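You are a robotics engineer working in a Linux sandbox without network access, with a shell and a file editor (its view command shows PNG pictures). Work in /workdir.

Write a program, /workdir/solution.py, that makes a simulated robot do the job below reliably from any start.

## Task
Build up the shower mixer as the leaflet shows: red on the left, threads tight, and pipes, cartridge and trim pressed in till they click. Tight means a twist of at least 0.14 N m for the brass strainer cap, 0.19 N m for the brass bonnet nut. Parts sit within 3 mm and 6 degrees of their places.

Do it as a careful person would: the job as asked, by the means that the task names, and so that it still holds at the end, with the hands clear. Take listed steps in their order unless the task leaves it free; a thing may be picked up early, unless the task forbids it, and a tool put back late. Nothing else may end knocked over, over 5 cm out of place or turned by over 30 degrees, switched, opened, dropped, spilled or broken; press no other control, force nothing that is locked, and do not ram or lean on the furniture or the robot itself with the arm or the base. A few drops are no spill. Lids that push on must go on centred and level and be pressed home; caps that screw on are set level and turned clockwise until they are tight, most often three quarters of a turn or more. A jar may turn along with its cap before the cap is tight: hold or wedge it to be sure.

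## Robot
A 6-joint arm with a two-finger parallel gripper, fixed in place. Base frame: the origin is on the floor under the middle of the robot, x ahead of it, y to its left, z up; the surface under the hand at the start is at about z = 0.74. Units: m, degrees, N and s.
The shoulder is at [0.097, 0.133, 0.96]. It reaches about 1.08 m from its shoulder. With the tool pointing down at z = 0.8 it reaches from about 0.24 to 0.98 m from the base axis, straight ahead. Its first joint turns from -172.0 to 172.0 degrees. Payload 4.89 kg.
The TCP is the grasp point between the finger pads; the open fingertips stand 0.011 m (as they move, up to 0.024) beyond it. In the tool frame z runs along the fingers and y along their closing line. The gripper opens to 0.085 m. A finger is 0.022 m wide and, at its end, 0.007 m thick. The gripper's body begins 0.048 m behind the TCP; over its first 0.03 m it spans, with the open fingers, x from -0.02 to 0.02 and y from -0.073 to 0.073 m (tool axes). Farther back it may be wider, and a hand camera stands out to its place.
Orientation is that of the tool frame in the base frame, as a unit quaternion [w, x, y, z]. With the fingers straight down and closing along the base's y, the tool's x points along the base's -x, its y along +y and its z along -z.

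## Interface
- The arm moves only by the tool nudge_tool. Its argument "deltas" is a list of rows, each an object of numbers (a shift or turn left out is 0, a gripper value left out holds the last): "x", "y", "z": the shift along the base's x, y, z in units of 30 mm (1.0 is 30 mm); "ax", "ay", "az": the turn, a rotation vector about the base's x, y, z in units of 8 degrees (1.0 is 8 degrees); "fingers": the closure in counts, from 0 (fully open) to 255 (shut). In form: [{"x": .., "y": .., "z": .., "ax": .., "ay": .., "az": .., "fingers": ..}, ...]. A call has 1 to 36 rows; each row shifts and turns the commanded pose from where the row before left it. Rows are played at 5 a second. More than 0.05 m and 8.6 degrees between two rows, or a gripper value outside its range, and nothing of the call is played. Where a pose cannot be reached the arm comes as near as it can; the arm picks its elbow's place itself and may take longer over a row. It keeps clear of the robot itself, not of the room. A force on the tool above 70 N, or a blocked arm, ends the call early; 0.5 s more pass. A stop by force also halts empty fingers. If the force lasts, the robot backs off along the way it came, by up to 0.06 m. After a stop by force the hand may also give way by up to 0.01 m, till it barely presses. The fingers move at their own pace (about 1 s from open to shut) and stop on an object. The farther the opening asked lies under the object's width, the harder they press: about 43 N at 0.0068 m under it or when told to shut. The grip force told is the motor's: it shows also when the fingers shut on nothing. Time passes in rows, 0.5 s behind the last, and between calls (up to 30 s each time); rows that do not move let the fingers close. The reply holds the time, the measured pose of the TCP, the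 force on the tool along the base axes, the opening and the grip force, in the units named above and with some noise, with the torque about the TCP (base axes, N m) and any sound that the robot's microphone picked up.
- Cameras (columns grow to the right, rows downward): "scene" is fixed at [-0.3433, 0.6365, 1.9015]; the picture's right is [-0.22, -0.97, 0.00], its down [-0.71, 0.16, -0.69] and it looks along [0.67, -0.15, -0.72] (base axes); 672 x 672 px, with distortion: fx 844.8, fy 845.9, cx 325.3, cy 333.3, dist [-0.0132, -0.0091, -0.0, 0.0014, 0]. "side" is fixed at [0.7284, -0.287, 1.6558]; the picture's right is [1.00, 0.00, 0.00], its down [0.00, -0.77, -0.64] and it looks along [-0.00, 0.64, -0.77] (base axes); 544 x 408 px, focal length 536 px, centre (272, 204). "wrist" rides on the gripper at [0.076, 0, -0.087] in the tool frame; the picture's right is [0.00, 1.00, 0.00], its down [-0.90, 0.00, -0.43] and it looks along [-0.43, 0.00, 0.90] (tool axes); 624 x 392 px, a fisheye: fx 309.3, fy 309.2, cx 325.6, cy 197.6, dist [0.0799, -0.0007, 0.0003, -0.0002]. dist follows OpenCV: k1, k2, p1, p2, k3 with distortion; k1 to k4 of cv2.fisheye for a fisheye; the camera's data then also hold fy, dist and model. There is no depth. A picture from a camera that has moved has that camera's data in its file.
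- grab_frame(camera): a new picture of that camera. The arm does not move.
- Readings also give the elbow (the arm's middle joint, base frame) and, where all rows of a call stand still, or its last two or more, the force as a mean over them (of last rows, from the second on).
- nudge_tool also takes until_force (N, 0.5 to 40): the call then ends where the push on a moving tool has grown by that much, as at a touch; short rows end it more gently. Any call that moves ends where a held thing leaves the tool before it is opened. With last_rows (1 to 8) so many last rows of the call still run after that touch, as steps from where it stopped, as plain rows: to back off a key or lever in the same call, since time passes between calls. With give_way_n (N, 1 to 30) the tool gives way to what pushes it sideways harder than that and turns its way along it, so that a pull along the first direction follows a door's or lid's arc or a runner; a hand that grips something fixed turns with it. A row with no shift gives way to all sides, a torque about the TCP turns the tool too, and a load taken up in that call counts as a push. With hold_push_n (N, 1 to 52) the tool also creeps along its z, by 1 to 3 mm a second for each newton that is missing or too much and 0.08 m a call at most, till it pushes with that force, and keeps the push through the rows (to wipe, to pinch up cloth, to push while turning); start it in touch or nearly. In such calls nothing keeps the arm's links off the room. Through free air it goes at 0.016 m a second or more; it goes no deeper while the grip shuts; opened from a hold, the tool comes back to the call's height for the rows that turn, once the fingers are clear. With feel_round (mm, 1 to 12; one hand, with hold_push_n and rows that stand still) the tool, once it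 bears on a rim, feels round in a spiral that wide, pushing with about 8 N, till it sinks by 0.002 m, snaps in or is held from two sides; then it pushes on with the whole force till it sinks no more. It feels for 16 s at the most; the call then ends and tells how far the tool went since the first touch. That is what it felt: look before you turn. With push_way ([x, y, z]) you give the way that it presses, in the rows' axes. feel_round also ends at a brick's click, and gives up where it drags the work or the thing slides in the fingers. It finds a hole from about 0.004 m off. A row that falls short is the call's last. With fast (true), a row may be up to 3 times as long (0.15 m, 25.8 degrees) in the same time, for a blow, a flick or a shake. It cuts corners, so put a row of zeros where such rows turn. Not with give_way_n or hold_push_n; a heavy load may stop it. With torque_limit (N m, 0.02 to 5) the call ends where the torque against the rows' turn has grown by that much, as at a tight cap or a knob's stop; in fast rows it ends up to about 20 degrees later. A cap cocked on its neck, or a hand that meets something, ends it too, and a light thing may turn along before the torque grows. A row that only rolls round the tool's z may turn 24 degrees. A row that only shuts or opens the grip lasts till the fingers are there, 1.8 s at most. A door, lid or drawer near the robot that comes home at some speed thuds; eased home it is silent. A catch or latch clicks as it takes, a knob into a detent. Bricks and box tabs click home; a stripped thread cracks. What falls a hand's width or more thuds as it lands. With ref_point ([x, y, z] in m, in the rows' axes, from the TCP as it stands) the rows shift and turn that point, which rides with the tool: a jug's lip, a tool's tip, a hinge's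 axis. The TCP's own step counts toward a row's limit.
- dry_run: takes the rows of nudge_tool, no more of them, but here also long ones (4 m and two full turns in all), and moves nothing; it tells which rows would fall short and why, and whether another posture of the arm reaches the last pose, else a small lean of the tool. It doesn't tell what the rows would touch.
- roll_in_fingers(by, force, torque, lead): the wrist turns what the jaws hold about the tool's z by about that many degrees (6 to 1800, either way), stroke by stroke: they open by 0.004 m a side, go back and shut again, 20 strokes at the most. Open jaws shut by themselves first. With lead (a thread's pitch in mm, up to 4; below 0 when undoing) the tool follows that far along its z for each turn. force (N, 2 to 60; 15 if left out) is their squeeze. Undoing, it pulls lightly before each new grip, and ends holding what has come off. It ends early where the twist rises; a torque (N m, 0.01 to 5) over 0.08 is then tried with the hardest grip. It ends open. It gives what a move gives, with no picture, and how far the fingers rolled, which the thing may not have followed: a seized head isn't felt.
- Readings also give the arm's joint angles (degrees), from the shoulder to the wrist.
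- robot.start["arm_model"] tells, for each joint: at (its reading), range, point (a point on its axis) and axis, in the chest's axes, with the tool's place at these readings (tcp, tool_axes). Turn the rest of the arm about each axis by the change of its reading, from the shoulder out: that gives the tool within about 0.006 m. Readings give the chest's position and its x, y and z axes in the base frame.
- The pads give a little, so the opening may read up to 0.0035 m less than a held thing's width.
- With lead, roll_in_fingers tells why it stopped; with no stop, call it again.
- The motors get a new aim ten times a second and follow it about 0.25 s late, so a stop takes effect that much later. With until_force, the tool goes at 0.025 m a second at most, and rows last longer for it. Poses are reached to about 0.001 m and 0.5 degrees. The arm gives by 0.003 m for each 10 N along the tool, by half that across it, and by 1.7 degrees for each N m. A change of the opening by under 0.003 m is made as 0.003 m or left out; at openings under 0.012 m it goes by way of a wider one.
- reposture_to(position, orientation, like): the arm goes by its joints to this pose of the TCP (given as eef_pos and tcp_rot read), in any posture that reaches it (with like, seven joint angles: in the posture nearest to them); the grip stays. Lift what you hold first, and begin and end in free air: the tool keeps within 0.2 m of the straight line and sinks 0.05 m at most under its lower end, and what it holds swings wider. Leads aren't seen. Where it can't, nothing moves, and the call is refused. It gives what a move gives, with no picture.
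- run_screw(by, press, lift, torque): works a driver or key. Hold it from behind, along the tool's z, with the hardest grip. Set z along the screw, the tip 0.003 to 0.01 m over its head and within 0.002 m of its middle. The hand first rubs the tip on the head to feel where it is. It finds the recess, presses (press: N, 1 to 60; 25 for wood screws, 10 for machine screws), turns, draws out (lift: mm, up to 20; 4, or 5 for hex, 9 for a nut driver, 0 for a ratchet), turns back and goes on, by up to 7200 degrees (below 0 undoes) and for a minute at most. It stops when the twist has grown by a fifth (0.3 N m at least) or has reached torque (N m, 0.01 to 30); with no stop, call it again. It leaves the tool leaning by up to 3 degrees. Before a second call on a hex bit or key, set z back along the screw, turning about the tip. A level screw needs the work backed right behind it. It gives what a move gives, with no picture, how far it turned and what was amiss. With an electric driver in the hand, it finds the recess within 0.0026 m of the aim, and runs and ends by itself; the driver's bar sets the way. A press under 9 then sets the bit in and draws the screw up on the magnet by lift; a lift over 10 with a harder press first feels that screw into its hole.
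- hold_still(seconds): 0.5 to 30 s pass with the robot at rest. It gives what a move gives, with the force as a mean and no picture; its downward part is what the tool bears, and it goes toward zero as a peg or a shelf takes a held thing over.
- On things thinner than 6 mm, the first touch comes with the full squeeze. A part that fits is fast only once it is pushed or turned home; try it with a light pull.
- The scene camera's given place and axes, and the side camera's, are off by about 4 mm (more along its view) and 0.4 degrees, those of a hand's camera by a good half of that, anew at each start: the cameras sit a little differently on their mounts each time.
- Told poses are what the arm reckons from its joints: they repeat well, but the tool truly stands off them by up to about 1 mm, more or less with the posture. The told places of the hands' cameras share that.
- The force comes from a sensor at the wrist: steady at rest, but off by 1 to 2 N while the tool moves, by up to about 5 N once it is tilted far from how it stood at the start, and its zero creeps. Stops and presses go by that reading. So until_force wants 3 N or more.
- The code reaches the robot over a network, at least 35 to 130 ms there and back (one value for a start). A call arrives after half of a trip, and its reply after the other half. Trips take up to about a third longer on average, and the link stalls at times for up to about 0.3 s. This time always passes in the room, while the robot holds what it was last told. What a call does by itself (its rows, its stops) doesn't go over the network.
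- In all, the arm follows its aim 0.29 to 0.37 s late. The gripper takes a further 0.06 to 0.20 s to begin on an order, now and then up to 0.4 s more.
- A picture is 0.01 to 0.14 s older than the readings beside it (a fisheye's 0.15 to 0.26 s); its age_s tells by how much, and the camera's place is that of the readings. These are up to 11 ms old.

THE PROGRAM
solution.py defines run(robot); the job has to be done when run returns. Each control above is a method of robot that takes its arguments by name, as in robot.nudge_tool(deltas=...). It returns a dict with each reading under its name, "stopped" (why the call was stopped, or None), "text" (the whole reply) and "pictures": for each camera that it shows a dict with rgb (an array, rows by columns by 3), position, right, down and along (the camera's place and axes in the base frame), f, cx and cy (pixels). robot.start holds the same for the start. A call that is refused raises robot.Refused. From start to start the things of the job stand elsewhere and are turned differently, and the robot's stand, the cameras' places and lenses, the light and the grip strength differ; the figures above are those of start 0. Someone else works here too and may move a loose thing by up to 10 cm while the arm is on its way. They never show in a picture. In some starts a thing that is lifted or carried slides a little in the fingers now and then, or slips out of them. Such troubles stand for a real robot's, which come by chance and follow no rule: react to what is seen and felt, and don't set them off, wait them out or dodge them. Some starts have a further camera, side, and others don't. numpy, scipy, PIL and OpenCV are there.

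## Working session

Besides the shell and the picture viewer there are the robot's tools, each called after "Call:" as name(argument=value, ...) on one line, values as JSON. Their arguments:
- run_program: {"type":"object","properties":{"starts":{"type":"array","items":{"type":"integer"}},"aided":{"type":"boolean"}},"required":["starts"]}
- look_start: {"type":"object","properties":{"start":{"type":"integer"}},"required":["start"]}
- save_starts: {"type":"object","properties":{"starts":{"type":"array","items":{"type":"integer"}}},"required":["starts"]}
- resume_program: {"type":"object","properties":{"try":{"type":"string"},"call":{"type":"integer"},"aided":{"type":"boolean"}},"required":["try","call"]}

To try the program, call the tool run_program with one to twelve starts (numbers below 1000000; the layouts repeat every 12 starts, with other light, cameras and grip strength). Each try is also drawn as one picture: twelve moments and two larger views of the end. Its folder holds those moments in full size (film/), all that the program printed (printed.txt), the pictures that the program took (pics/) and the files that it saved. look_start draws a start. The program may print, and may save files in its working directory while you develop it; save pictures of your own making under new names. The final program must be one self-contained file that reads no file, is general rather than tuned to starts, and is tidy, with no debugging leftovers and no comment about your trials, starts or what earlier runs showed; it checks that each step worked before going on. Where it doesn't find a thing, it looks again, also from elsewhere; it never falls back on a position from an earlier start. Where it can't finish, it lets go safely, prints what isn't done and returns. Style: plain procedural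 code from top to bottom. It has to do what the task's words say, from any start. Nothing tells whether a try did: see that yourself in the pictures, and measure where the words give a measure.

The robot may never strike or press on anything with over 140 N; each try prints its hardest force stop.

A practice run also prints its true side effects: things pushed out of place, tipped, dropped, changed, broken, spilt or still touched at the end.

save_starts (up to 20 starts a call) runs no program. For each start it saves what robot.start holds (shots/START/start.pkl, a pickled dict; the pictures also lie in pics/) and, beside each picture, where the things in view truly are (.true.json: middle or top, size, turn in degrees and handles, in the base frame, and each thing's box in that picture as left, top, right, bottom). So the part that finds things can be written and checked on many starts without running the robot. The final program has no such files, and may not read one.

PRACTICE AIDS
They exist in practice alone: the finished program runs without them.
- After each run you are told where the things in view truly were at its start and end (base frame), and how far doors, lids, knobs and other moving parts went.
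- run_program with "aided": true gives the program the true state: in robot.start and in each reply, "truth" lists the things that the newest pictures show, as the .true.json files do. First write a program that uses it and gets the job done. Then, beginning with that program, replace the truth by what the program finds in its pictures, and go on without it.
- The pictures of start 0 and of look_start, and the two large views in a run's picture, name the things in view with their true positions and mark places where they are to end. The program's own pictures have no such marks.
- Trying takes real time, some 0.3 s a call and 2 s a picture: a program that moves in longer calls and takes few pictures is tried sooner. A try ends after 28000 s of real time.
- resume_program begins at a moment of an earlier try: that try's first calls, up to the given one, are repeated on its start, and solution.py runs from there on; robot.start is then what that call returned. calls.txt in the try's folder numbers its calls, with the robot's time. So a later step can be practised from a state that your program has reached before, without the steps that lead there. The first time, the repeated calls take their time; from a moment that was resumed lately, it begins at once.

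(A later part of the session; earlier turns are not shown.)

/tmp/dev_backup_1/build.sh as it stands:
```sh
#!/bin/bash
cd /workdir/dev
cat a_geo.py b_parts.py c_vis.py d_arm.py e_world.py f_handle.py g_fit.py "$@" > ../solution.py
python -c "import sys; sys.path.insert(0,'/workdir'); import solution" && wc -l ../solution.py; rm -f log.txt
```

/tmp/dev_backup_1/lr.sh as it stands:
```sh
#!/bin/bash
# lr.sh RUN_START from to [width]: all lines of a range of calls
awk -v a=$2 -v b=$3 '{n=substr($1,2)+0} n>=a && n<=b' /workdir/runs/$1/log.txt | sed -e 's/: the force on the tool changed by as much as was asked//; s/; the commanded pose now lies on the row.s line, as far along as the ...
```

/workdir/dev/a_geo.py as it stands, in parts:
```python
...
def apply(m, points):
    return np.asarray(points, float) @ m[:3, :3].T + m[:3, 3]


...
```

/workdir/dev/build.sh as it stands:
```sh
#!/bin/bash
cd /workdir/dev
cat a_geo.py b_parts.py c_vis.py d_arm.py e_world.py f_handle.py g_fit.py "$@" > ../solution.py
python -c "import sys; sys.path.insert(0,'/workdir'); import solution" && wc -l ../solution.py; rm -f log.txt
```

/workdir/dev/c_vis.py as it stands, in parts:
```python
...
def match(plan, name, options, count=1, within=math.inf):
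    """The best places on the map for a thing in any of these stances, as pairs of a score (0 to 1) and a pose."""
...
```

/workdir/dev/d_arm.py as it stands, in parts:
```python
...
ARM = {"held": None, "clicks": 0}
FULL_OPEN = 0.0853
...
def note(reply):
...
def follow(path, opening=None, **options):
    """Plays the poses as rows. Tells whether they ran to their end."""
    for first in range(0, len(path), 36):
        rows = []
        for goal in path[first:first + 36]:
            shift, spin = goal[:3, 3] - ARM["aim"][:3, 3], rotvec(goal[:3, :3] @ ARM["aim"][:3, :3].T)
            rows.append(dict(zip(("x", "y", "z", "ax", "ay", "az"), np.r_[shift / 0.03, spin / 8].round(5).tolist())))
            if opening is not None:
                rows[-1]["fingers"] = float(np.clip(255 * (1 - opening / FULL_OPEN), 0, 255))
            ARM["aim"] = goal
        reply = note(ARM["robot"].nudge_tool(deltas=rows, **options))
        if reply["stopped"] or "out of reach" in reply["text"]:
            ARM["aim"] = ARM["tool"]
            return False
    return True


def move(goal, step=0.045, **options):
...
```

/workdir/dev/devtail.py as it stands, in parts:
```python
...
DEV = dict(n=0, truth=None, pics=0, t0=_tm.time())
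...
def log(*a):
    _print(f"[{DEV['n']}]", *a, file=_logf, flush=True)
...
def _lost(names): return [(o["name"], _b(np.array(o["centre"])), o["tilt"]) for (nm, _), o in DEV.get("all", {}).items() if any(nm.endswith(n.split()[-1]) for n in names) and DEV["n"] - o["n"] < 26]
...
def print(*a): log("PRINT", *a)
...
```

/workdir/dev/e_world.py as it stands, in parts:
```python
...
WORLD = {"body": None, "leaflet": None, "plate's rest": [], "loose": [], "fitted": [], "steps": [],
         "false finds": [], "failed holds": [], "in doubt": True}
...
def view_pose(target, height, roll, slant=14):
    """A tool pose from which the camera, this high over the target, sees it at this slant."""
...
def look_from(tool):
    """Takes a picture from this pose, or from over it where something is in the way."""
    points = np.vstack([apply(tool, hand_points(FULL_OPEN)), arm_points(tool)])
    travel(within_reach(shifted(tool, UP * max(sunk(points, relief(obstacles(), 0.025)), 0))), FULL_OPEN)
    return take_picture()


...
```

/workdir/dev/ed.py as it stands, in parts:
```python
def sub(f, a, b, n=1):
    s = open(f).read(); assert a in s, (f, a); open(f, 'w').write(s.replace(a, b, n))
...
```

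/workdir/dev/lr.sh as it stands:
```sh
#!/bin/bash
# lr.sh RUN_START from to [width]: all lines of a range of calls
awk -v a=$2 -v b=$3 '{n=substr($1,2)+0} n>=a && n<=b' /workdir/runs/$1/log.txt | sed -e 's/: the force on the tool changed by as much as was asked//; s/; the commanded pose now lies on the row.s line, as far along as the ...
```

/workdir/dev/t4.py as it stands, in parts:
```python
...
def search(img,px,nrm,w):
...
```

```bash
cd /workdir/dev; grep -h "grip nut" ../runs/02[6-9]_*/log.txt | cut -c1-140 | awk '{print $5,$7,$8,$9,"|",$(NF-4),$(NF-3),$(NF-2),$NF}' | sort | head -50; ./lr.sh 029_start120 425 449 170
```

```text
0.14 [-0.1, -0.0, -0.5] | [-0.7, -0.3, -0.2] 0
0.16 [-0.0, -0.0, -0.1] | [-0.3, -0.3, -0.2] 0
0.20 [-0.0, -0.1, -0.7] | [0.1, -0.7, -0.0] 0
0.20 [-0.0, 0.1, -0.7] | [-0.5, 0.2, -0.5] 8
0.23 [-0.1, -0.1, -0.2] | [0.1, 0.5, 0.1] 0
0.23 [0.0, 0.1, -1.0] | [-0.9, -0.1, -0.2] 0
0.23 [0.1, 0.0, 5.6] | [0.2, 0.4, 5.8] 0
0.26 [-0.0, 0.1, 2.1] | [-0.9, -0.4, 3.2] 0
0.26 [-0.1, -0.1, -0.8] | [-0.6, -0.9, -0.0] 0
0.27 [-0.0, -0.1, -0.2] | [-0.5, 0.6, -0.3] 0
0.27 [-0.0, 0.0, -1.3] | [-0.6, -0.6, 0.1] 0
0.28 [0.0, 0.1, -0.2] | [0.3, -0.3, -0.2] 0
0.29 [-0.0, 0.0, 0.1] | [-0.7, -0.9, -0.2] 0
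0.29 [0.0, 0.1, -0.3] | [-0.2, -0.1, -0.5] 0
0.29 [0.0, 0.1, -1.1] | [-0.2, -0.3, -0.1] 0
0.30 [-0.1, -0.0, -0.9] | [-0.7, -0.5, 0.4] 0
0.32 [-0.1, -0.0, -0.6] | [-0.4, 0.9, -0.2] 1
0.34 [0.0, -0.2, 0.1] | [0.2, -0.0, 0.0] 0
0.36 [-0.0, 0.1, -1.2] | [-0.4, -0.3, -0.1] 0
0.36 [-0.1, 0.1, 0.6] | [0.2, 0.6, 0.0] 0
0.37 [-0.1, -0.1, -0.1] | [0.0, -0.0, -0.3] 0
0.37 [0.0, 0.1, -0.6] | [-0.6, 0.6, 0.2] 1
0.38 [-0.0, 0.1, -0.8] | [0.1, -0.4, 0.1] 0
0.39 [-0.0, -0.1, -0.1] | [0.4, -0.1, -0.2] 0
0.39 [-0.1, -0.1, -0.3] | [-0.6, -0.3, -0.3] 0
0.40 [-0.0, -0.1, -0.0] | [0.3, 0.3, 0.3] 0
0.41 [-0.1, -0.0, 1.0] | [0.4, -0.4, 0.1] 6
0.44 [-0.0, 0.0, -0.8] | [-1.4, -0.9, -0.7] 0
0.45 [-0.0, -0.1, -1.1] | [-0.4, -0.6, -0.2] 7
0.46 [-0.0, 0.0, -0.0] | [-0.4, 0.8, -0.3] 0
0.47 [-0.1, -0.1, 0.3] | [1.2, 0.8, -0.0] 0
0.49 [-0.0, -0.1, 0.0] | [-0.2, 0.4, 0.2] 0
0.51 [-0.0, 0.1, 2.0] | [0.1, -0.0, -0.3] 9
0.51 [0.0, 0.0, 1.6] | [0.5, 0.4, 0.4] 7
0.53 [0.1, 0.1, 2.3] | [0.3, 0.7, 0.5] 9
0.54 [-0.2, -0.1, -0.1] | [-0.4, 0.7, 0.1] 0
0.62 [-0.1, -0.1, 0.0] | [-0.8, 0.1, -0.4] 0
[425]  n15 until_force=4 t 898.6 [315.5,-4.7,62.1] F [0.2,0.6,1.4] Mz -0.01 op 48.8 50.3 q7 8.1 stopped in row 13
[426]    . hold_s seconds=0.5 t 899.7 [315.5,-4.7,62.1] F [-0.2,0.4,1.1] Mz -0.02 op 48.8 49.7 q7 8.1
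[427]  n2 t 901.0 [315.5,-4.7,62.2] F [-0.2,0.3,1.0] Mz -0.01 op 61.2 0.0 q7 8.1
[428]  n6 t 903.0 [292.9,-26.9,124.5] F [-0.1,0.6,0.3] Mz -0.02 op 61.2 0.0 q7 8.5
[428] PICK sleeve [320,0,30] tilt 0 roll -7
[429]  n9 t 906.5 [319.9,-0.1,123.2] F [-0.0,-0.6,-0.2] Mz 0.01 op 61.2 0.0 q7 -7.3
[430]    pic 430
[430] refine sleeve q 0.56 moved 0.4mm 0.0deg true-own [-0.4,-1.0,0.0] tilt 0
[431]  n2 t 907.8 [319.9,-0.1,123.2] F [-0.2,-0.6,-0.4] Mz 0.01 op 61.2 0.0 q7 -7.3
[432]  n14 until_force=7 t 911.3 [319.9,0.9,63.3] F [0.0,-0.1,0.6] Mz 0.02 op 61.2 0.0 q7 -7.2
[433]  n3 t 912.6 [320.6,0.1,63.1] F [-0.1,-0.1,0.4] Mz 0.01 op 61.2 0.0 q7 -7.3
[434]  n2 t 914.4 [320.6,-0.0,63.2] F [0.1,-0.2,0.2] Mz 0.0 op 49.9 49.9 q7 -7.3
[435]  n4 until_force=15 t 915.9 [320.6,0.1,71.1] F [0.0,-0.6,-1.0] Mz -0.01 op 49.9 50.3 q7 -7.3
[436]  n33 t 923.4 [-0.3,-0.2,230.3] F [-0.1,-0.2,-0.2] Mz 0.01 op 49.9 49.8 q7 -7.5
[437]    pic 437
[437] grip sleeve q 0.13 seen [0.1,0.0,-1.4] [-1.4,-1.8,-0.0] taken [-0.0,0.0,0.0] true-own [0.3,-0.6,0.1] tilt 0
[438]    . hold_s seconds=0.5 t 924.7 [-0.2,-0.3,230.4] F [-0.2,-0.3,-0.1] Mz 0.01 op 49.9 50.3 q7 -7.5
[439]  n36 until_force=7 t 932.6 [0.3,0.0,158.5] F [-0.4,-0.5,-0.5] Mz 0.02 op 49.9 49.7 q7 -7.5
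[440]  n12 until_force=7 t 935.8 [-0.0,-0.0,138.0] F [0.0,0.0,2.8] Mz 0.0 op 49.9 49.2 q7 -7.4
[440] slid -0.2
[441]    . hold_s seconds=0.5 t 936.9 [-0.0,-0.0,138.0] F [-0.2,-0.1,3.2] Mz 0.01 op 49.9 49.9 q7 -7.5
[442]  n2 t 938.0 [0.0,0.0,138.1] F [0.6,-0.1,0.8] Mz 0.02 op 49.9 50.0 q7 -7.5
[443]    . hold_s seconds=0.5 t 939.1 [0.0,0.0,138.1] F [0.4,0.0,0.6] Mz 0.02 op 49.9 49.7 q7 -7.5
[444]  n2 t 940.4 [0.2,0.0,137.5] F [0.3,-0.0,0.5] Mz 0.01 op 60.7 0.0 q7 -7.5
[445]  n5 t 942.2 [-0.0,-0.3,187.5] F [0.5,-0.5,0.1] Mz -0.01 op 60.7 0.1 q7 -7.5
[446]  n6 t 944.2 [0.1,0.4,169.3] F [0.4,-0.0,0.1] Mz 0.0 op 40.7 0.0 q7 -14.7
[447]    . hold_s seconds=0.5 t 945.3 [0.1,0.4,169.3] F [0.3,-0.2,0.5] Mz 0.02 op 40.7 0.0 q7 -14.7
[448]  n10 until_force=5 t 947.8 [0.3,-0.7,164.6] F [-0.4,-0.9,0.7] Mz 0.01 op 40.7 0.1 q7 -15.2 stopped in row 9
[449]  n3 t 949.1 [-0.2,0.4,172.6] F [0.1,0.1,-0.4] Mz -0.01 op 40.7 0.1 q7 -14.7
[449] FELT sleeve 7.2 fast False t 949
```

```bash
cd /workdir/dev; grep -E "^\[448\]" ../runs/029_start120/log.txt; grep -h "stopped in row" ../runs/029_*/log.txt | sed -e 's/.*stopped in row [0-9]*//' | sed -e 's/[0-9.]\+/N/g' | sort | uniq -c | sort -rn | head; sed -n 446,452p ../runs/029_start120/calls.txt | cut -c1-300; for r in 025_start78 025_start82; do grep -B12 -E "does not go in" ../runs/$r/log.txt | grep -v -E "^\[[0-9]+\]    " | cut -c1-150; done
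```

```text
[448]    . nudge_ n10 until_force=5 t 947.8 [0.3, -0.7, 164.6] F [-0.4, -0.9, 0.7] Mz 0.01 op 40.7 0.1 q7 -15.2 stopped in row 9: the force on the tool changed by as much as was asked; the commanded pose now lies on the row's line, as far along as the tool got
    269 : the force on the tool changed by as much as was asked; the commanded pose now lies on the row's line, as far along as the tool got
     48 : it sank and bears again, or is held from two sides; the commanded pose is now the measured one
     36 : the torque grew by the amount asked; the commanded pose is now the measured one
     20 : the held thing left the tool; the commanded pose is now the measured one
446 944.2 s nudge_tool
447 945.3 s hold_still
448 947.8 s nudge_tool
449 949.1 s nudge_tool
450 951.4 s nudge_tool
451 954.7 s nudge_tool
452 956.0 s nudge_tool
[537] PRINT Fitting the plate: the plate does not go in.
[345] PRINT Fitting the cap: the cap does not go in.
```

```bash
cd /workdir/dev; ./lr.sh 025_start78 505 522 150; echo; ./lr.sh 025_start82 318 330 150; python - <<'E'
import re,glob,numpy as np
n=0;big=[]
for f in sorted(glob.glob('/workdir/runs/02[4-9]_*/log.txt')):
    L=[l for l in open(f) if re.match(r'\[\d+\]    \. ',l)]
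    for a,b in zip(L,L[1:]):
        if 'changed by as much' in a:
            pa,pb=[np.array(eval(re.search(r't [\d.]+ (\[[^\]]*\])',x).group(1))) for x in (a,b)]
            if 'hold_s' in b:
                n+=1
                if np.linalg.norm(pa-pb)>1: big.append((f[14:27],a[:6],pa,pb))
print(n,len(big));[print(b) for b in big[:12]]
E
grep -h "FELT" ../runs/02[4-9]_*/log.txt | awk '{k=$(NF-4); if (k!="None" && k+0>2.4) print}' | head -20
```

```text
[505]  n13 until_force=7 t 1080.6 [-340.9,-39.4,30.3] F [0.1,-0.6,1.5] Mz 0.04 op 66.8 0.1 q7 -17.6
[506]  n2 t 1082.3 [-341.0,-39.5,30.5] F [-0.0,-0.8,1.9] Mz 0.12 op 56.7 59.5 q7 -17.6
[507]  n4 until_force=15 t 1083.8 [-340.6,-39.7,38.0] F [0.2,-0.2,-1.1] Mz 0.03 op 56.7 59.5 q7 -17.6
[508]  n30 t 1090.6 [0.9,0.9,198.1] F [-0.7,-0.2,-0.8] Mz 0.04 op 56.7 59.0 q7 74.8
[509]    pic 509
[509] grip plate q 0.80 seen [0.1,-0.0,3.3] [-0.0,0.3,-2.1] taken [0.0,0.0,0.0] true-own [0.7,-0.5,4.0] tilt 0 dyaw 0.1
[509] FORCED SKEW -9.0 [True]
[510]  n2 t 1091.8 [0.9,0.9,198.6] F [-0.7,-0.3,-0.6] Mz 0.03 op 56.7 59.0 q7 67.8
[511]  n3 t 1093.2 [0.3,-0.1,197.3] F [0.0,-0.4,-0.7] Mz 0.04 op 56.7 59.2 q7 67.7
[512]  n3 t 1094.5 [0.2,-0.1,197.9] F [-0.6,-0.1,-1.3] Mz 0.04 op 56.7 59.1 q7 67.7
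[513]    . hold_s seconds=0.5 t 1095.6 [0.2,-0.1,197.9] F [-0.6,0.0,-1.2] Mz 0.04 op 56.7 59.5 q7 67.7
[514]  n31 until_force=7 t 1102.3 [0.6,0.0,143.0] F [-1.1,0.8,1.5] Mz 0.03 op 56.7 59.4 q7 67.7 stopped in row 31
[515]    . hold_s seconds=0.5 t 1103.3 [0.6,-0.1,143.0] F [-0.9,0.6,1.1] Mz 0.03 op 56.7 59.2 q7 67.7
[516]  n3 hold_push_n=10 feel_round=4 push_way=[-0.0,-0.0,-1.0] t 1120.6 [1.0,0.8,142.5] F [-0.8,0.3,6.6] Mz 0.02 op 56.7 59.3 q7 67.0 the tool went s
[517]    . hold_s seconds=0.5 t 1121.7 [1.0,0.8,142.5] F [-3.3,-4.3,8.7] Mz 0.03 op 56.7 58.9 q7 66.9
[518]  n2 t 1122.8 [1.1,0.7,142.6] F [-3.5,-2.3,0.6] Mz 0.04 op 56.7 59.0 q7 66.9
[519]    . hold_s seconds=0.5 t 1123.8 [1.2,0.6,142.6] F [-3.5,-2.0,0.6] Mz 0.04 op 56.7 58.9 q7 66.9
[520]  n4 until_force=7 t 1125.3 [1.2,0.6,142.5] F [-4.3,-3.0,6.1] Mz 0.03 op 56.7 59.5 q7 66.9
[521]    . hold_s seconds=0.5 t 1126.4 [1.2,0.6,142.5] F [-4.2,-2.8,6.0] Mz 0.03 op 56.7 58.5 q7 66.9
[522]  n2 t 1127.5 [1.2,0.6,142.5] F [-4.2,-2.2,2.3] Mz 0.03 op 56.7 58.8 q7 66.9

[318]  n28 t 710.8 [67.5,-0.5,136.8] F [0.0,-0.5,-0.4] Mz 0.01 op 34.0 74.1 q7 -150.1
[319]    pic 319
[319] grip cap q 0.45 seen [5.6,-0.1,-10.4] [-6.9,2.3,-0.1] taken [5.6,-0.1,-10.4] true-own [-5.3,1.0,10.9] tilt 0
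[320]  n3 t 712.3 [66.2,-5.6,127.0] F [0.0,-0.6,-0.1] Mz 0.0 op 34.0 74.1 q7 -153.3
[321]  n3 t 713.6 [66.2,-5.6,126.2] F [0.2,-0.8,-0.1] Mz -0.01 op 34.0 74.7 q7 -153.3
[322]  n3 t 715.0 [65.0,-4.8,126.4] F [-0.5,-1.1,-0.5] Mz -0.01 op 34.0 74.8 q7 -153.1
[323]  n3 t 716.4 [64.8,-5.0,127.0] F [-0.1,-0.9,-0.2] Mz -0.01 op 34.0 75.0 q7 -152.8
[324]  n3 t 717.7 [65.8,-5.3,126.7] F [0.0,-1.0,-0.6] Mz -0.02 op 34.0 74.1 q7 -153.2
[325]    . hold_s seconds=0.5 t 718.8 [65.8,-5.3,126.8] F [0.0,-1.1,-0.6] Mz -0.02 op 34.0 74.6 q7 -153.2
[326]  n15 until_force=7 t 720.9 [66.0,-5.2,118.7] F [-0.1,-0.2,0.4] Mz 0.02 op 34.0 74.5 q7 -153.2 stopped in row 8
[327]    . hold_s seconds=0.5 t 722.0 [66.0,-5.2,118.7] F [0.1,-0.5,0.2] Mz 0.01 op 34.0 75.7 q7 -153.2
[328]  n3 hold_push_n=10 feel_round=4 push_way=[-0.0,-0.0,-1.0] t 733.1 [68.3,-2.4,113.0] F [0.1,-1.7,7.2] Mz 0.0 op 32.9 75.2 q7 -152.2 the tool went
[329]    . hold_s seconds=0.5 t 734.2 [68.3,-2.4,113.0] F [-0.6,0.1,0.6] Mz 0.01 op 32.9 74.5 q7 -152.2
[330]  n8 until_force=7 t 735.5 [68.3,-2.4,113.0] F [-0.4,0.4,0.8] Mz 0.0 op 32.9 74.7 q7 -152.2 stopped in row 4
642 7
('025_start80/l', '[450] ', array([-415.5,  -43.4,   32.9]), array([-414.5,  -43.4,   33.6]))
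('025_start84/l', '[201] ', array([-159.8,   -0.3,   74.7]), array([-160.7,   -0.5,   75.1]))
('026_start90/l', '[479] ', array([339.4, -25.6,  34.2]), array([338.6, -26.2,  34. ]))
('026_start95/l', '[497] ', array([-342.1,  -87. ,   32.2]), array([-341.2,  -87.7,   32.3]))
('026_start96/l', '[145] ', array([ 65.8,  -0.5, 115.3]), array([ 66. ,  -0.5, 117.1]))
('028_start107/', '[777] ', array([-340.2,  -84.9,   32.9]), array([-340.9,  -85.9,   32.8]))
('029_start121/', '[183] ', array([-440.7, -158.6,   30.8]), array([-440. , -159.3,   30.6]))
[449] FELT sleeve 7.2 fast False t 949
```

```bash
cd /workdir/dev; cat ed.py; cat > e.py <<'E'
from ed import *
sub('d_arm.py','''        if reply["stopped"] or "out of reach" in reply["text"]:
            ARM["aim"] = ARM["tool"]
''','''        if reply["stopped"] or "out of reach" in reply["text"]:
            if "until_force" in options:
                # The hand may have given way; a still row brings it back to where it touched.
                note(ARM["robot"].nudge_tool(deltas=[{"x": 0}]))
            ARM["aim"] = ARM["tool"]
''')
E
python e.py; cat > xnear.py <<'E'

# forced drops close to the mixer, for practice
_rng = np.random.default_rng()
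_todo = {n for n, p in (("sleeve", .25), ("plate", .55), ("lever", .7), ("button", 1)) if _rng.random() < p}
def _tamper(kw):
    part, rows = ARM["held"], kw["deltas"]
    if not (part and DEV.get("carrying")) or part["name"] not in _todo or len(rows) < 5: return kw
    p = ARM["tool"][:3, 3] + 0.03 * np.cumsum([[r["x"], r["y"], r["z"]] for r in rows], 0)
    q = apply(np.linalg.inv(WORLD["body"]), p); r = np.hypot(q[:, 0], q[:, 1])
    ks = [k for k in range(1, len(rows) - 1) if 0.015 < r[min(k + 1, len(rows) - 1)] < (0.17 if part["name"] == "plate" else 0.095)]
    if not ks: return kw
    k = int(_rng.choice(ks)); _todo.discard(part["name"])
    rows = [dict(r) for r in rows[:k + 3]]
    rows[k]["fingers"] = float(255 * (1 - (part["width"] + 0.008) / FULL_OPEN))
    rows = rows[:31] + [dict(x=0.0)] * 2 + [dict(fingers=255.0)] * 2
    log("FORCED DROP", part["name"], "at", np.round(q[k + 1] * 1000).astype(int).tolist())
    return dict(kw, deltas=rows)
DEV["tamper"] = _tamper
_bring = bring
def bring(step):
    DEV["carrying"] = True
    try: return _bring(step)
    finally: DEV["carrying"] = False
_fit = fit
def fit(step):
    ok = _fit(step)
    if not ok:
        log("CLOSE PICS")
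        for roll in (-135, -45, 45, 135): look_from(view_pose(apply(WORLD["body"], (0, 0, 0.1)), 0.24, roll, 25))
        log("LOST", _lost([step["name"]]))
    return ok
E
./build.sh devtail.py xnear.py
```

```text
def sub(f, a, b, n=1):
    s = open(f).read(); assert a in s, (f, a); open(f, 'w').write(s.replace(a, b, n))
def between(f, a, b, new):
    s = open(f).read(); i = s.index(a); j = s.index(b, i) if b else len(s); open(f, 'w').write(s[:i] + new + s[j:])
1683 ../solution.py
```

Call:
run_program(starts=[123,124,125,126,127,128,129,130,131,132,133,134], aided=true)

```text
start 123: the program ran to its end; ended at 2014 s after 924 calls; force stops 0; side effects: none; picture: runs/030_start123/film.png
truly, at the start (base frame, m): inlet strainer middle [0.26, 0.744, 0.76], turned -57.0 degrees; inlet strainer middle [0.616, 0.606, 0.76], turned 131.0 degrees; red limit ring middle [0.712, 0.228, 0.746], turned -165.0 degrees; chrome sleeve middle [0.774, 0.474, 0.77], turned 119.0 degrees; red supply pipe middle [0.347, 0.708, 0.748], turned -101.0 degrees; brass strainer cap middle [0.387, 0.448, 0.753], turned 135.0 degrees; blue supply pipe middle [0.615, 0.443, 0.748], turned -171.0 degrees; brass strainer cap middle [0.67, 0.501, 0.753], turned -180.0 degrees; valve cartridge middle [0.153, 0.682, 0.753], turned 117.0 degrees; brass bonnet nut middle [0.552, 0.289, 0.749], turned 169.0 degrees; chrome trim plate middle [0.306, 0.986, 0.759], turned -65.0 degrees; shower lever middle [0.519, 0.147, 0.755], turned -1.0 degrees; white lever button middle [0.541, 0.631, 0.748], turned 21.0 degrees
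truly, at the end (base frame, m): inlet strainer middle [0.514, 0.491, 0.812], turned -86.0 degrees; inlet strainer middle [0.42, 0.584, 0.812], turned 139.0 degrees; red limit ring middle [0.467, 0.538, 0.856], turned -132.0 degrees; chrome sleeve middle [0.595, 0.709, 0.765], turned 28.0 degrees; red supply pipe middle [0.361, 0.643, 0.796], turned -144.0 degrees; brass strainer cap middle [0.42, 0.584, 0.825], turned -63.0 degrees; blue supply pipe middle [0.572, 0.432, 0.796], turned 53.0 degrees; brass strainer cap middle [0.513, 0.491, 0.825], turned -15.0 degrees; valve cartridge middle [0.468, 0.539, 0.845], turned -44.0 degrees; brass bonnet nut middle [0.467, 0.537, 0.841], turned -6.0 degrees; chrome trim plate middle [0.306, 0.986, 0.759], turned -65.0 degrees; shower lever middle [0.519, 0.147, 0.755], turned -1.0 degrees; white lever button middle [0.51, 0.618, 0.751], turned 164.0 degrees; leaflet middle [0.691, 0.787, 0.873], turned -44.0 degrees

start 124: the program ran to its end; ended at 1671 s after 792 calls; force stops 0; side effects: none; picture: runs/030_start124/film.png
truly, at the start (base frame, m): inlet strainer middle [0.364, 0.478, 0.76], turned 13.0 degrees; inlet strainer middle [0.676, 0.616, 0.76], turned 165.0 degrees; red limit ring middle [0.74, 0.324, 0.746], turned 8.0 degrees; chrome sleeve middle [0.501, 0.422, 0.77], turned 54.0 degrees; red supply pipe middle [0.406, 0.787, 0.748], turned -132.0 degrees; brass strainer cap middle [0.434, 0.673, 0.753], turned -47.0 degrees; blue supply pipe middle [0.712, 0.517, 0.748], turned -131.0 degrees; brass strainer cap middle [0.855, 0.274, 0.753], turned -71.0 degrees; valve cartridge middle [0.159, 0.701, 0.753], turned -146.0 degrees; brass bonnet nut middle [0.628, 0.35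, 0.749], turned -72.0 degrees; chrome trim plate middle [0.398, 0.965, 0.757], turned -92.0 degrees; shower lever middle [0.821, 0.41, 0.755], turned -9.0 degrees; white lever button middle [0.599, 0.683, 0.748], turned -59.0 degrees
truly, at the end (base frame, m): inlet strainer middle [0.491, 0.585, 0.812], turned 13.0 degrees; inlet strainer middle [0.585, 0.491, 0.812], turned 161.0 degrees; red limit ring middle [0.537, 0.537, 0.856], turned 16.0 degrees; chrome sleeve middle [0.537, 0.538, 0.845], turned 63.0 degrees; red supply pipe middle [0.432, 0.643, 0.796], turned 47.0 degrees; brass strainer cap middle [0.491, 0.584, 0.825], turned 61.0 degrees; blue supply pipe middle [0.643, 0.432, 0.796], turned 57.0 degrees; brass strainer cap middle [0.584, 0.491, 0.825], turned 114.0 degrees; valve cartridge middle [0.539, 0.539, 0.845], turned -44.0 degrees; brass bonnet nut middle [0.537, 0.537, 0.841], turned 112.0 degrees; chrome trim plate middle [0.537, 0.537, 0.858], turned -45.0 degrees; shower lever middle [0.515, 0.515, 0.893], turned -45.0 degrees; white lever button middle [0.537, 0.537, 0.91], turned -94.0 degrees; leaflet middle [0.781, 0.782, 0.873], turned -45.0 degrees

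start 125: the program ran to its end; ended at 1174 s after 570 calls; force stops 0; side effects: none; picture: runs/030_start125/film.png
truly, at the start (base frame, m): inlet strainer middle [0.316, 0.504, 0.76], turned -96.0 degrees; inlet strainer middle [0.5, 0.354, 0.76], turned -18.0 degrees; red limit ring middle [0.593, 0.352, 0.746], turned -144.0 degrees; chrome sleeve middle [0.908, 0.258, 0.77], turned 15.0 degrees; red supply pipe middle [0.298, 0.725, 0.748], turned -138.0 degrees; brass strainer cap middle [0.194, 0.684, 0.753], turned 10.0 degrees; blue supply pipe middle [0.708, 0.361, 0.748], turned -166.0 degrees; brass strainer cap middle [0.659, 0.443, 0.753], turned 4.0 degrees; valve cartridge middle [0.271, 0.542, 0.753], turned 144.0 degrees; brass bonnet nut middle [0.734, 0.475, 0.749], turned -136.0 degrees; chrome trim plate middle [0.264, 0.885, 0.757], turned 176.0 degrees; shower lever middle [0.779, 0.262, 0.755], turned -51.0 degrees; white lever button middle [0.491, 0.22, 0.748], turned 32.0 degrees
truly, at the end (base frame, m): inlet strainer middle [0.456, 0.549, 0.812], turned -94.0 degrees; inlet strainer middle [0.549, 0.456, 0.812], turned -12.0 degrees; red limit ring middle [0.502, 0.502, 0.856], turned -131.0 degrees; chrome sleeve middle [0.502, 0.503, 0.845], turned 44.0 degrees; red supply pipe middle [0.397, 0.608, 0.796], turned -142.0 degrees; brass strainer cap middle [0.549, 0.455, 0.825], turned 132.0 degrees; blue supply pipe middle [0.608, 0.397, 0.796], turned 50.0 degrees; brass strainer cap middle [0.455, 0.549, 0.825], turned -132.0 degrees; valve cartridge middle [0.503, 0.504, 0.845], turned -46.0 degrees; brass bonnet nut middle [0.502, 0.502, 0.841], turned 31.0 degrees; chrome trim plate middle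 [0.413, 0.413, 0.787], turned -71.0 degrees; shower lever middle [0.779, 0.262, 0.755], turned -51.0 degrees; white lever button middle [0.491, 0.22, 0.748], turned 32.0 degrees; leaflet middle [0.744, 0.686, 0.873], turned -44.0 degrees

start 126: the program ran to its end; ended at 1161 s after 549 calls; force stops 0; side effects: none; picture: runs/030_start126/film.png
truly, at the start (base frame, m): inlet strainer middle [0.316, 0.566, 0.76], turned 151.0 degrees; inlet strainer middle [0.591, 0.215, 0.76], turned 114.0 degrees; red limit ring middle [0.758, 0.541, 0.746], turned -63.0 degrees; chrome sleeve middle [0.801, 0.471, 0.77], turned -128.0 degrees; red supply pipe middle [0.482, 0.635, 0.748], turned -142.0 degrees; brass strainer cap middle [0.688, 0.608, 0.753], turned 50.0 degrees; blue supply pipe middle [0.773, 0.299, 0.748], turned -128.0 degrees; brass strainer cap middle [0.743, 0.061, 0.753], turned -122.0 degrees; valve cartridge middle [0.261, 0.659, 0.753], turned 94.0 degrees; brass bonnet nut middle [0.643, 0.169, 0.749], turned 67.0 degrees; chrome trim plate middle [0.45, 0.916, 0.759], turned 80.0 degrees; shower lever middle [0.951, 0.363, 0.755], turned 17.0 degrees; white lever button middle [0.64, 0.658, 0.748], turned -167.0 degrees
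truly, at the end (base frame, m): inlet strainer middle [0.561, 0.514, 0.812], turned 133.0 degrees; inlet strainer middle [0.655, 0.42, 0.812], turned 131.0 degrees; red limit ring middle [0.608, 0.467, 0.856], turned -62.0 degrees; chrome sleeve middle [0.608, 0.467, 0.845], turned -122.0 degrees; red supply pipe middle [0.503, 0.572, 0.796], turned -146.0 degrees; brass strainer cap middle [0.561, 0.513, 0.825], turned -151.0 degrees; blue supply pipe middle [0.714, 0.361, 0.796], turned 55.0 degrees; brass strainer cap middle [0.655, 0.42, 0.825], turned 60.0 degrees; valve cartridge middle [0.609, 0.468, 0.846], turned -45.0 degrees; brass bonnet nut middle [0.608, 0.467, 0.841], turned -103.0 degrees; chrome trim plate middle [0.48, 0.394, 0.782], turned -27.0 degrees; shower lever middle [0.951, 0.363, 0.755], turned 17.0 degrees; white lever button middle [0.64, 0.658, 0.748], turned -167.0 degrees; leaflet middle [0.848, 0.706, 0.873], turned -45.0 degrees

start 127: the program ran to its end; ended at 1711 s after 855 calls; force stops 0; side effects: none; picture: runs/030_start127/film.png
truly, at the start (base frame, m): inlet strainer middle [0.073, 0.633, 0.76], turned 39.0 degrees; inlet strainer middle [0.305, 0.833, 0.76], turned 51.0 degrees; red limit ring middle [0.113, 0.923, 0.746], turned -144.0 degrees; chrome sleeve middle [0.127, 0.664, 0.77], turned 179.0 degrees; red supply pipe middle [-0.037, 0.755, 0.748], turned 96.0 degrees; brass strainer cap middle [0.105, 0.522, 0.753], turned 170.0 degrees; blue supply pipe middle [0.391, 0.8, 0.748], turned -95.0 degrees; brass strainer cap middle [0.238, 0.639, 0.753], turned 123.0 degrees; valve cartridge middle [-0.179, 0.605, 0.753], turned -62.0 degrees; brass bonnet nut middle [0.674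, 0.706, 0.749], turned 26.0 degrees; chrome trim plate middle [-0.045, 0.845, 0.763], turned -151.0 degrees; shower lever middle [0.428, 0.904, 0.755], turned -173.0 degrees; white lever button middle [0.185, 0.93, 0.748], turned 87.0 degrees
truly, at the end (base frame, m): inlet strainer middle [0.084, 0.76, 0.812], turned 40.0 degrees; inlet strainer middle [0.216, 0.761, 0.812], turned 53.0 degrees; red limit ring middle [0.15, 0.76, 0.856], turned -138.0 degrees; chrome sleeve middle [0.15, 0.76, 0.845], turned 179.0 degrees; red supply pipe middle [0.001, 0.76, 0.796], turned -98.0 degrees; brass strainer cap middle [0.216, 0.76, 0.825], turned -30.0 degrees; blue supply pipe middle [0.299, 0.76, 0.796], turned 100.0 degrees; brass strainer cap middle [0.084, 0.76, 0.825], turned -67.0 degrees; valve cartridge middle [0.15, 0.762, 0.845], turned 1.0 degrees; brass bonnet nut middle [0.15, 0.76, 0.841], turned -143.0 degrees; chrome trim plate middle [0.15, 0.76, 0.858], turned 0.0 degrees; shower lever middle [0.15, 0.729, 0.893], turned 0.0 degrees; white lever button middle [0.114, 0.719, 0.861], turned 93.0 degrees; leaflet middle [0.158, 1.107, 0.873], turned -3.0 degrees; trim plate rest middle [-0.086, 0.88, 0.746], turned 9.0 degrees

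start 128: the program ran to its end; ended at 1765 s after 819 calls; force stops 0; side effects: wj index on the floor; picture: runs/030_start128/film.png
truly, at the start (base frame, m): inlet strainer middle [0.503, 0.635, 0.76], turned -19.0 degrees; inlet strainer middle [0.387, 0.577, 0.76], turned 112.0 degrees; red limit ring middle [0.575, 0.6, 0.746], turned 31.0 degrees; chrome sleeve middle [0.721, 0.476, 0.77], turned 144.0 degrees; red supply pipe middle [0.403, 0.645, 0.748], turned -130.0 degrees; brass strainer cap middle [0.256, 0.83, 0.753], turned -89.0 degrees; blue supply pipe middle [0.659, 0.293, 0.748], turned -173.0 degrees; brass strainer cap middle [0.875, 0.471, 0.753], turned 75.0 degrees; valve cartridge middle [0.194, 0.591, 0.753], turned -159.0 degrees; brass bonnet nut middle [0.546, 0.225, 0.749], turned 118.0 degrees; chrome trim plate middle [0.4, 0.899, 0.761], turned 118.0 degrees; shower lever middle [0.886, 0.194, 0.755], turned 54.0 degrees; white lever button middle [0.469, 0.143, 0.748], turned -36.0 degrees
truly, at the end (base frame, m): inlet strainer middle [0.549, 0.456, 0.812], turned -33.0 degrees; inlet strainer middle [0.456, 0.549, 0.812], turned 106.0 degrees; red limit ring middle [0.502, 0.502, 0.856], turned 68.0 degrees; chrome sleeve middle [0.502, 0.502, 0.845], turned 155.0 degrees; red supply pipe middle [0.396, 0.608, 0.796], turned 51.0 degrees; brass strainer cap middle [0.455, 0.549, 0.825], turned 51.0 degrees; blue supply pipe middle [0.607, 0.397, 0.796], turned 92.0 degrees; brass strainer cap middle [0.549, 0.456, 0.825], turned -125.0 degrees; valve cartridge middle [0.503, 0.504, 0.845], turned -41.0 degrees; brass bonnet nut middle [0.502, 0.502, 0.841], turned -63.0 degrees; chrome trim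 plate middle [0.502, 0.502, 0.858], turned -45.0 degrees; shower lever middle [0.479, 0.479, 0.893], turned -45.0 degrees; white lever button middle [0.6, -0.915, 0.013], turned 111.0 degrees; leaflet middle [0.719, 0.742, 0.873], turned -47.0 degrees

start 129: the program ran to its end; ended at 2584 s after 1169 calls; force stops 0; side effects: none; picture: runs/030_start129/film.png
truly, at the start (base frame, m): inlet strainer middle [0.615, 0.203, 0.76], turned 104.0 degrees; inlet strainer middle [0.998, 0.221, 0.76], turned 129.0 degrees; red limit ring middle [0.892, -0.011, 0.746], turned 172.0 degrees; chrome sleeve middle [0.674, 0.404, 0.77], turned -18.0 degrees; red supply pipe middle [0.554, 0.535, 0.748], turned -115.0 degrees; brass strainer cap middle [0.473, 0.229, 0.753], turned 128.0 degrees; blue supply pipe middle [0.797, 0.193, 0.748], turned -122.0 degrees; brass strainer cap middle [0.986, 0.088, 0.753], turned -3.0 degrees; valve cartridge middle [0.371, 0.368, 0.753], turned 173.0 degrees; brass bonnet nut middle [0.804, 0.01, 0.749], turned 55.0 degrees; chrome trim plate middle [0.54, 0.672, 0.762], turned 97.0 degrees; shower lever middle [0.839, 0.276, 0.755], turned -98.0 degrees; white lever button middle [0.704, 0.154, 0.748], turned -140.0 degrees
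truly, at the end (base frame, m): inlet strainer middle [0.596, 0.337, 0.812], turned 117.0 degrees; inlet strainer middle [0.69, 0.244, 0.812], turned 142.0 degrees; red limit ring middle [0.644, 0.29, 0.856], turned -163.0 degrees; chrome sleeve middle [0.644, 0.29, 0.845], turned -26.0 degrees; red supply pipe middle [0.538, 0.396, 0.796], turned 92.0 degrees; brass strainer cap middle [0.597, 0.337, 0.825], turned -76.0 degrees; blue supply pipe middle [0.749, 0.185, 0.796], turned -144.0 degrees; brass strainer cap middle [0.69, 0.244, 0.825], turned 170.0 degrees; valve cartridge middle [0.645, 0.291, 0.845], turned -46.0 degrees; brass bonnet nut middle [0.643, 0.29, 0.841], turned -113.0 degrees; chrome trim plate middle [0.643, 0.29, 0.858], turned -45.0 degrees; shower lever middle [0.689, 0.263, 0.868], turned -57.0 degrees; white lever button middle [0.701, 0.092, 0.748], turned -160.0 degrees; leaflet middle [0.938, 0.48, 0.873], turned -46.0 degrees

start 130: the program ran to its end; ended at 1331 s after 645 calls; force stops 0; side effects: none; picture: runs/030_start130/film.png
truly, at the start (base frame, m): inlet strainer middle [0.487, 0.729, 0.76], turned -93.0 degrees; inlet strainer middle [0.771, 0.418, 0.76], turned 102.0 degrees; red limit ring middle [0.796, 0.138, 0.746], turned -120.0 degrees; chrome sleeve middle [0.558, 0.599, 0.77], turned -51.0 degrees; red supply pipe middle [0.37, 0.666, 0.748], turned -124.0 degrees; brass strainer cap middle [0.232, 0.781, 0.753], turned 62.0 degrees; blue supply pipe middle [0.677, 0.414, 0.748], turned -140.0 degrees; brass strainer cap middle [0.667, 0.198, 0.753], turned -73.0 degrees; valve cartridge middle [0.221, 0.659, 0.753], turned -30.0 degrees; brass bonnet nut middle [0.325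, 0.372, 0.749], turned -162.0 degrees; chrome trim plate middle [0.369, 0.918, 0.759], turned 70.0 degrees; shower lever middle [0.849, 0.294, 0.755], turned -127.0 degrees; white lever button middle [0.452, 0.411, 0.748], turned -163.0 degrees
truly, at the end (base frame, m): inlet strainer middle [0.455, 0.549, 0.812], turned -100.0 degrees; inlet strainer middle [0.549, 0.456, 0.812], turned 112.0 degrees; red limit ring middle [0.503, 0.502, 0.856], turned -84.0 degrees; chrome sleeve middle [0.502, 0.502, 0.845], turned 18.0 degrees; red supply pipe middle [0.397, 0.608, 0.796], turned 77.0 degrees; brass strainer cap middle [0.455, 0.549, 0.825], turned -158.0 degrees; blue supply pipe middle [0.608, 0.397, 0.796], turned 48.0 degrees; brass strainer cap middle [0.549, 0.455, 0.825], turned 103.0 degrees; valve cartridge middle [0.504, 0.503, 0.845], turned -43.0 degrees; brass bonnet nut middle [0.502, 0.502, 0.841], turned 7.0 degrees; chrome trim plate middle [0.435, 0.465, 0.82], turned -35.0 degrees; shower lever middle [0.849, 0.294, 0.755], turned -127.0 degrees; white lever button middle [0.404, 0.376, 0.748], turned -168.0 degrees; leaflet middle [0.746, 0.665, 0.873], turned -45.0 degrees

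start 131: the program ran to its end; ended at 14891 s after 6180 calls; force stops 0; side effects: none; picture: runs/030_start131/film.png
truly, at the start (base frame, m): inlet strainer middle [0.363, 0.731, 0.76], turned -135.0 degrees; inlet strainer middle [0.786, 0.33, 0.76], turned 36.0 degrees; red limit ring middle [0.692, 0.159, 0.746], turned 154.0 degrees; chrome sleeve middle [0.599, 0.347, 0.77], turned -4.0 degrees; red supply pipe middle [0.432, 0.644, 0.748], turned -121.0 degrees; brass strainer cap middle [0.468, 0.406, 0.753], turned -48.0 degrees; blue supply pipe middle [0.873, 0.406, 0.748], turned -112.0 degrees; brass strainer cap middle [0.955, 0.491, 0.753], turned -50.0 degrees; valve cartridge middle [0.262, 0.812, 0.753], turned -16.0 degrees; brass bonnet nut middle [0.781, 0.194, 0.749], turned 43.0 degrees; chrome trim plate middle [0.41, 0.905, 0.759], turned -140.0 degrees; shower lever middle [0.788, 0.485, 0.755], turned 121.0 degrees; white lever button middle [0.697, 0.509, 0.748], turned 62.0 degrees
truly, at the end (base frame, m): inlet strainer middle [0.526, 0.549, 0.812], turned -154.0 degrees; inlet strainer middle [0.62, 0.455, 0.812], turned 48.0 degrees; red limit ring middle [0.572, 0.502, 0.856], turned -175.0 degrees; chrome sleeve middle [0.573, 0.502, 0.845], turned 9.0 degrees; red supply pipe middle [0.467, 0.608, 0.796], turned -138.0 degrees; brass strainer cap middle [0.526, 0.549, 0.825], turned 123.0 degrees; blue supply pipe middle [0.678, 0.397, 0.796], turned -137.0 degrees; brass strainer cap middle [0.619, 0.455, 0.825], turned 110.0 degrees; valve cartridge middle [0.574, 0.503, 0.845], turned -46.0 degrees; brass bonnet nut middle [0.573, 0.502, 0.841], turned -122.0 degrees; chrome trim plate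 middle [0.573, 0.502, 0.858], turned -45.0 degrees; shower lever middle [0.719, 0.357, 0.756], turned 87.0 degrees; white lever button middle [0.8, 0.332, 0.748], turned 56.0 degrees; leaflet middle [0.785, 0.788, 0.873], turned -43.0 degrees

start 132: the program ran to its end; ended at 1611 s after 788 calls; force stops 0; side effects: none; picture: runs/030_start132/film.png
truly, at the start (base frame, m): inlet strainer middle [0.628, 0.655, 0.76], turned -142.0 degrees; inlet strainer middle [0.872, 0.459, 0.76], turned 33.0 degrees; red limit ring middle [0.944, 0.335, 0.746], turned -66.0 degrees; chrome sleeve middle [1.013, 0.161, 0.77], turned -12.0 degrees; red supply pipe middle [0.505, 0.61, 0.748], turned -143.0 degrees; brass strainer cap middle [0.472, 0.525, 0.753], turned -36.0 degrees; blue supply pipe middle [0.674, 0.308, 0.748], turned -96.0 degrees; brass strainer cap middle [0.793, 0.22, 0.753], turned -72.0 degrees; valve cartridge middle [0.322, 0.585, 0.753], turned -24.0 degrees; brass bonnet nut middle [0.836, 0.405, 0.749], turned -102.0 degrees; chrome trim plate middle [0.478, 0.875, 0.758], turned 33.0 degrees; shower lever middle [1.044, 0.244, 0.755], turned 51.0 degrees; white lever button middle [0.917, 0.154, 0.748], turned -174.0 degrees
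truly, at the end (base frame, m): inlet strainer middle [0.562, 0.514, 0.812], turned -148.0 degrees; inlet strainer middle [0.655, 0.42, 0.812], turned 36.0 degrees; red limit ring middle [0.608, 0.468, 0.856], turned -41.0 degrees; chrome sleeve middle [0.608, 0.467, 0.845], turned 10.0 degrees; red supply pipe middle [0.502, 0.572, 0.796], turned -138.0 degrees; brass strainer cap middle [0.561, 0.514, 0.825], turned 179.0 degrees; blue supply pipe middle [0.713, 0.361, 0.796], turned -143.0 degrees; brass strainer cap middle [0.655, 0.42, 0.825], turned 108.0 degrees; valve cartridge middle [0.609, 0.468, 0.845], turned -42.0 degrees; brass bonnet nut middle [0.608, 0.467, 0.841], turned 74.0 degrees; chrome trim plate middle [0.608, 0.467, 0.858], turned -45.0 degrees; shower lever middle [0.586, 0.444, 0.893], turned -45.0 degrees; white lever button middle [0.608, 0.467, 0.91], turned -28.0 degrees; leaflet middle [0.837, 0.68, 0.873], turned -47.0 degrees

start 133: the program ran to its end; ended at 15096 s after 6264 calls; force stops 0; side effects: none; picture: runs/030_start133/film.png
truly, at the start (base frame, m): inlet strainer middle [0.511, 0.608, 0.76], turned 45.0 degrees; inlet strainer middle [0.476, 0.376, 0.76], turned 93.0 degrees; red limit ring middle [0.808, 0.48, 0.746], turned 100.0 degrees; chrome sleeve middle [0.828, 0.171, 0.77], turned 147.0 degrees; red supply pipe middle [0.379, 0.691, 0.748], turned -115.0 degrees; brass strainer cap middle [0.636, 0.514, 0.753], turned 119.0 degrees; blue supply pipe middle [0.794, 0.35, 0.748], turned -171.0 degrees; brass strainer cap middle [0.404, 0.462, 0.753], turned 153.0 degrees; valve cartridge middle [0.312, 0.632, 0.753], turned -100.0 degrees; brass bonnet nut middle [0.614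, 0.265, 0.749], turned 139.0 degrees; chrome trim plate middle [0.402, 0.778, 0.763], turned 53.0 degrees; shower lever middle [0.872, 0.398, 0.755], turned -116.0 degrees; white lever button middle [0.683, 0.485, 0.748], turned -59.0 degrees
truly, at the end (base frame, m): inlet strainer middle [0.491, 0.514, 0.812], turned 40.0 degrees; inlet strainer middle [0.584, 0.419, 0.812], turned 93.0 degrees; red limit ring middle [0.537, 0.467, 0.856], turned 109.0 degrees; chrome sleeve middle [0.537, 0.466, 0.845], turned 177.0 degrees; red supply pipe middle [0.432, 0.572, 0.796], turned 171.0 degrees; brass strainer cap middle [0.584, 0.42, 0.825], turned -169.0 degrees; blue supply pipe middle [0.643, 0.361, 0.796], turned 47.0 degrees; brass strainer cap middle [0.491, 0.513, 0.825], turned -40.0 degrees; valve cartridge middle [0.539, 0.468, 0.846], turned -43.0 degrees; brass bonnet nut middle [0.537, 0.467, 0.841], turned -41.0 degrees; chrome trim plate middle [0.537, 0.467, 0.858], turned -45.0 degrees; shower lever middle [0.565, 0.332, 0.756], turned 10.0 degrees; white lever button middle [0.683, 0.485, 0.748], turned -59.0 degrees; leaflet middle [0.766, 0.73, 0.873], turned -47.0 degrees

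start 134: the program ran to its end; ended at 2004 s after 954 calls; force stops 0; side effects: none; picture: runs/030_start134/film.png
truly, at the start (base frame, m): inlet strainer middle [0.307, 0.689, 0.76], turned 116.0 degrees; inlet strainer middle [0.686, 0.506, 0.76], turned -26.0 degrees; red limit ring middle [0.727, 0.378, 0.746], turned -46.0 degrees; chrome sleeve middle [0.854, 0.163, 0.77], turned 170.0 degrees; red supply pipe middle [0.346, 0.599, 0.748], turned -130.0 degrees; brass strainer cap middle [0.5, 0.642, 0.753], turned 40.0 degrees; blue supply pipe middle [0.606, 0.335, 0.748], turned -151.0 degrees; brass strainer cap middle [0.818, 0.416, 0.753], turned -38.0 degrees; valve cartridge middle [0.201, 0.797, 0.753], turned -28.0 degrees; brass bonnet nut middle [0.414, 0.444, 0.749], turned -67.0 degrees; chrome trim plate middle [0.39, 0.932, 0.758], turned 123.0 degrees; shower lever middle [0.708, 0.264, 0.755], turned -66.0 degrees; white lever button middle [0.876, 0.403, 0.748], turned 32.0 degrees
truly, at the end (base frame, m): inlet strainer middle [0.62, 0.455, 0.812], turned 84.0 degrees; inlet strainer middle [0.527, 0.549, 0.812], turned -21.0 degrees; red limit ring middle [0.573, 0.502, 0.856], turned -32.0 degrees; chrome sleeve middle [0.573, 0.502, 0.845], turned -159.0 degrees; red supply pipe middle [0.467, 0.608, 0.796], turned 45.0 degrees; brass strainer cap middle [0.526, 0.549, 0.825], turned -159.0 degrees; blue supply pipe middle [0.678, 0.397, 0.796], turned 48.0 degrees; brass strainer cap middle [0.619, 0.456, 0.825], turned 123.0 degrees; valve cartridge middle [0.574, 0.503, 0.845], turned -45.0 degrees; brass bonnet nut middle [0.573, 0.502, 0.841], turned 80.0 degrees; chrome trim plate middle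 [0.573, 0.502, 0.858], turned -44.0 degrees; shower lever middle [0.551, 0.479, 0.893], turned -45.0 degrees; white lever button middle [0.574, 0.501, 0.91], turned 10.0 degrees; leaflet middle [0.803, 0.737, 0.873], turned -50.0 degrees
```

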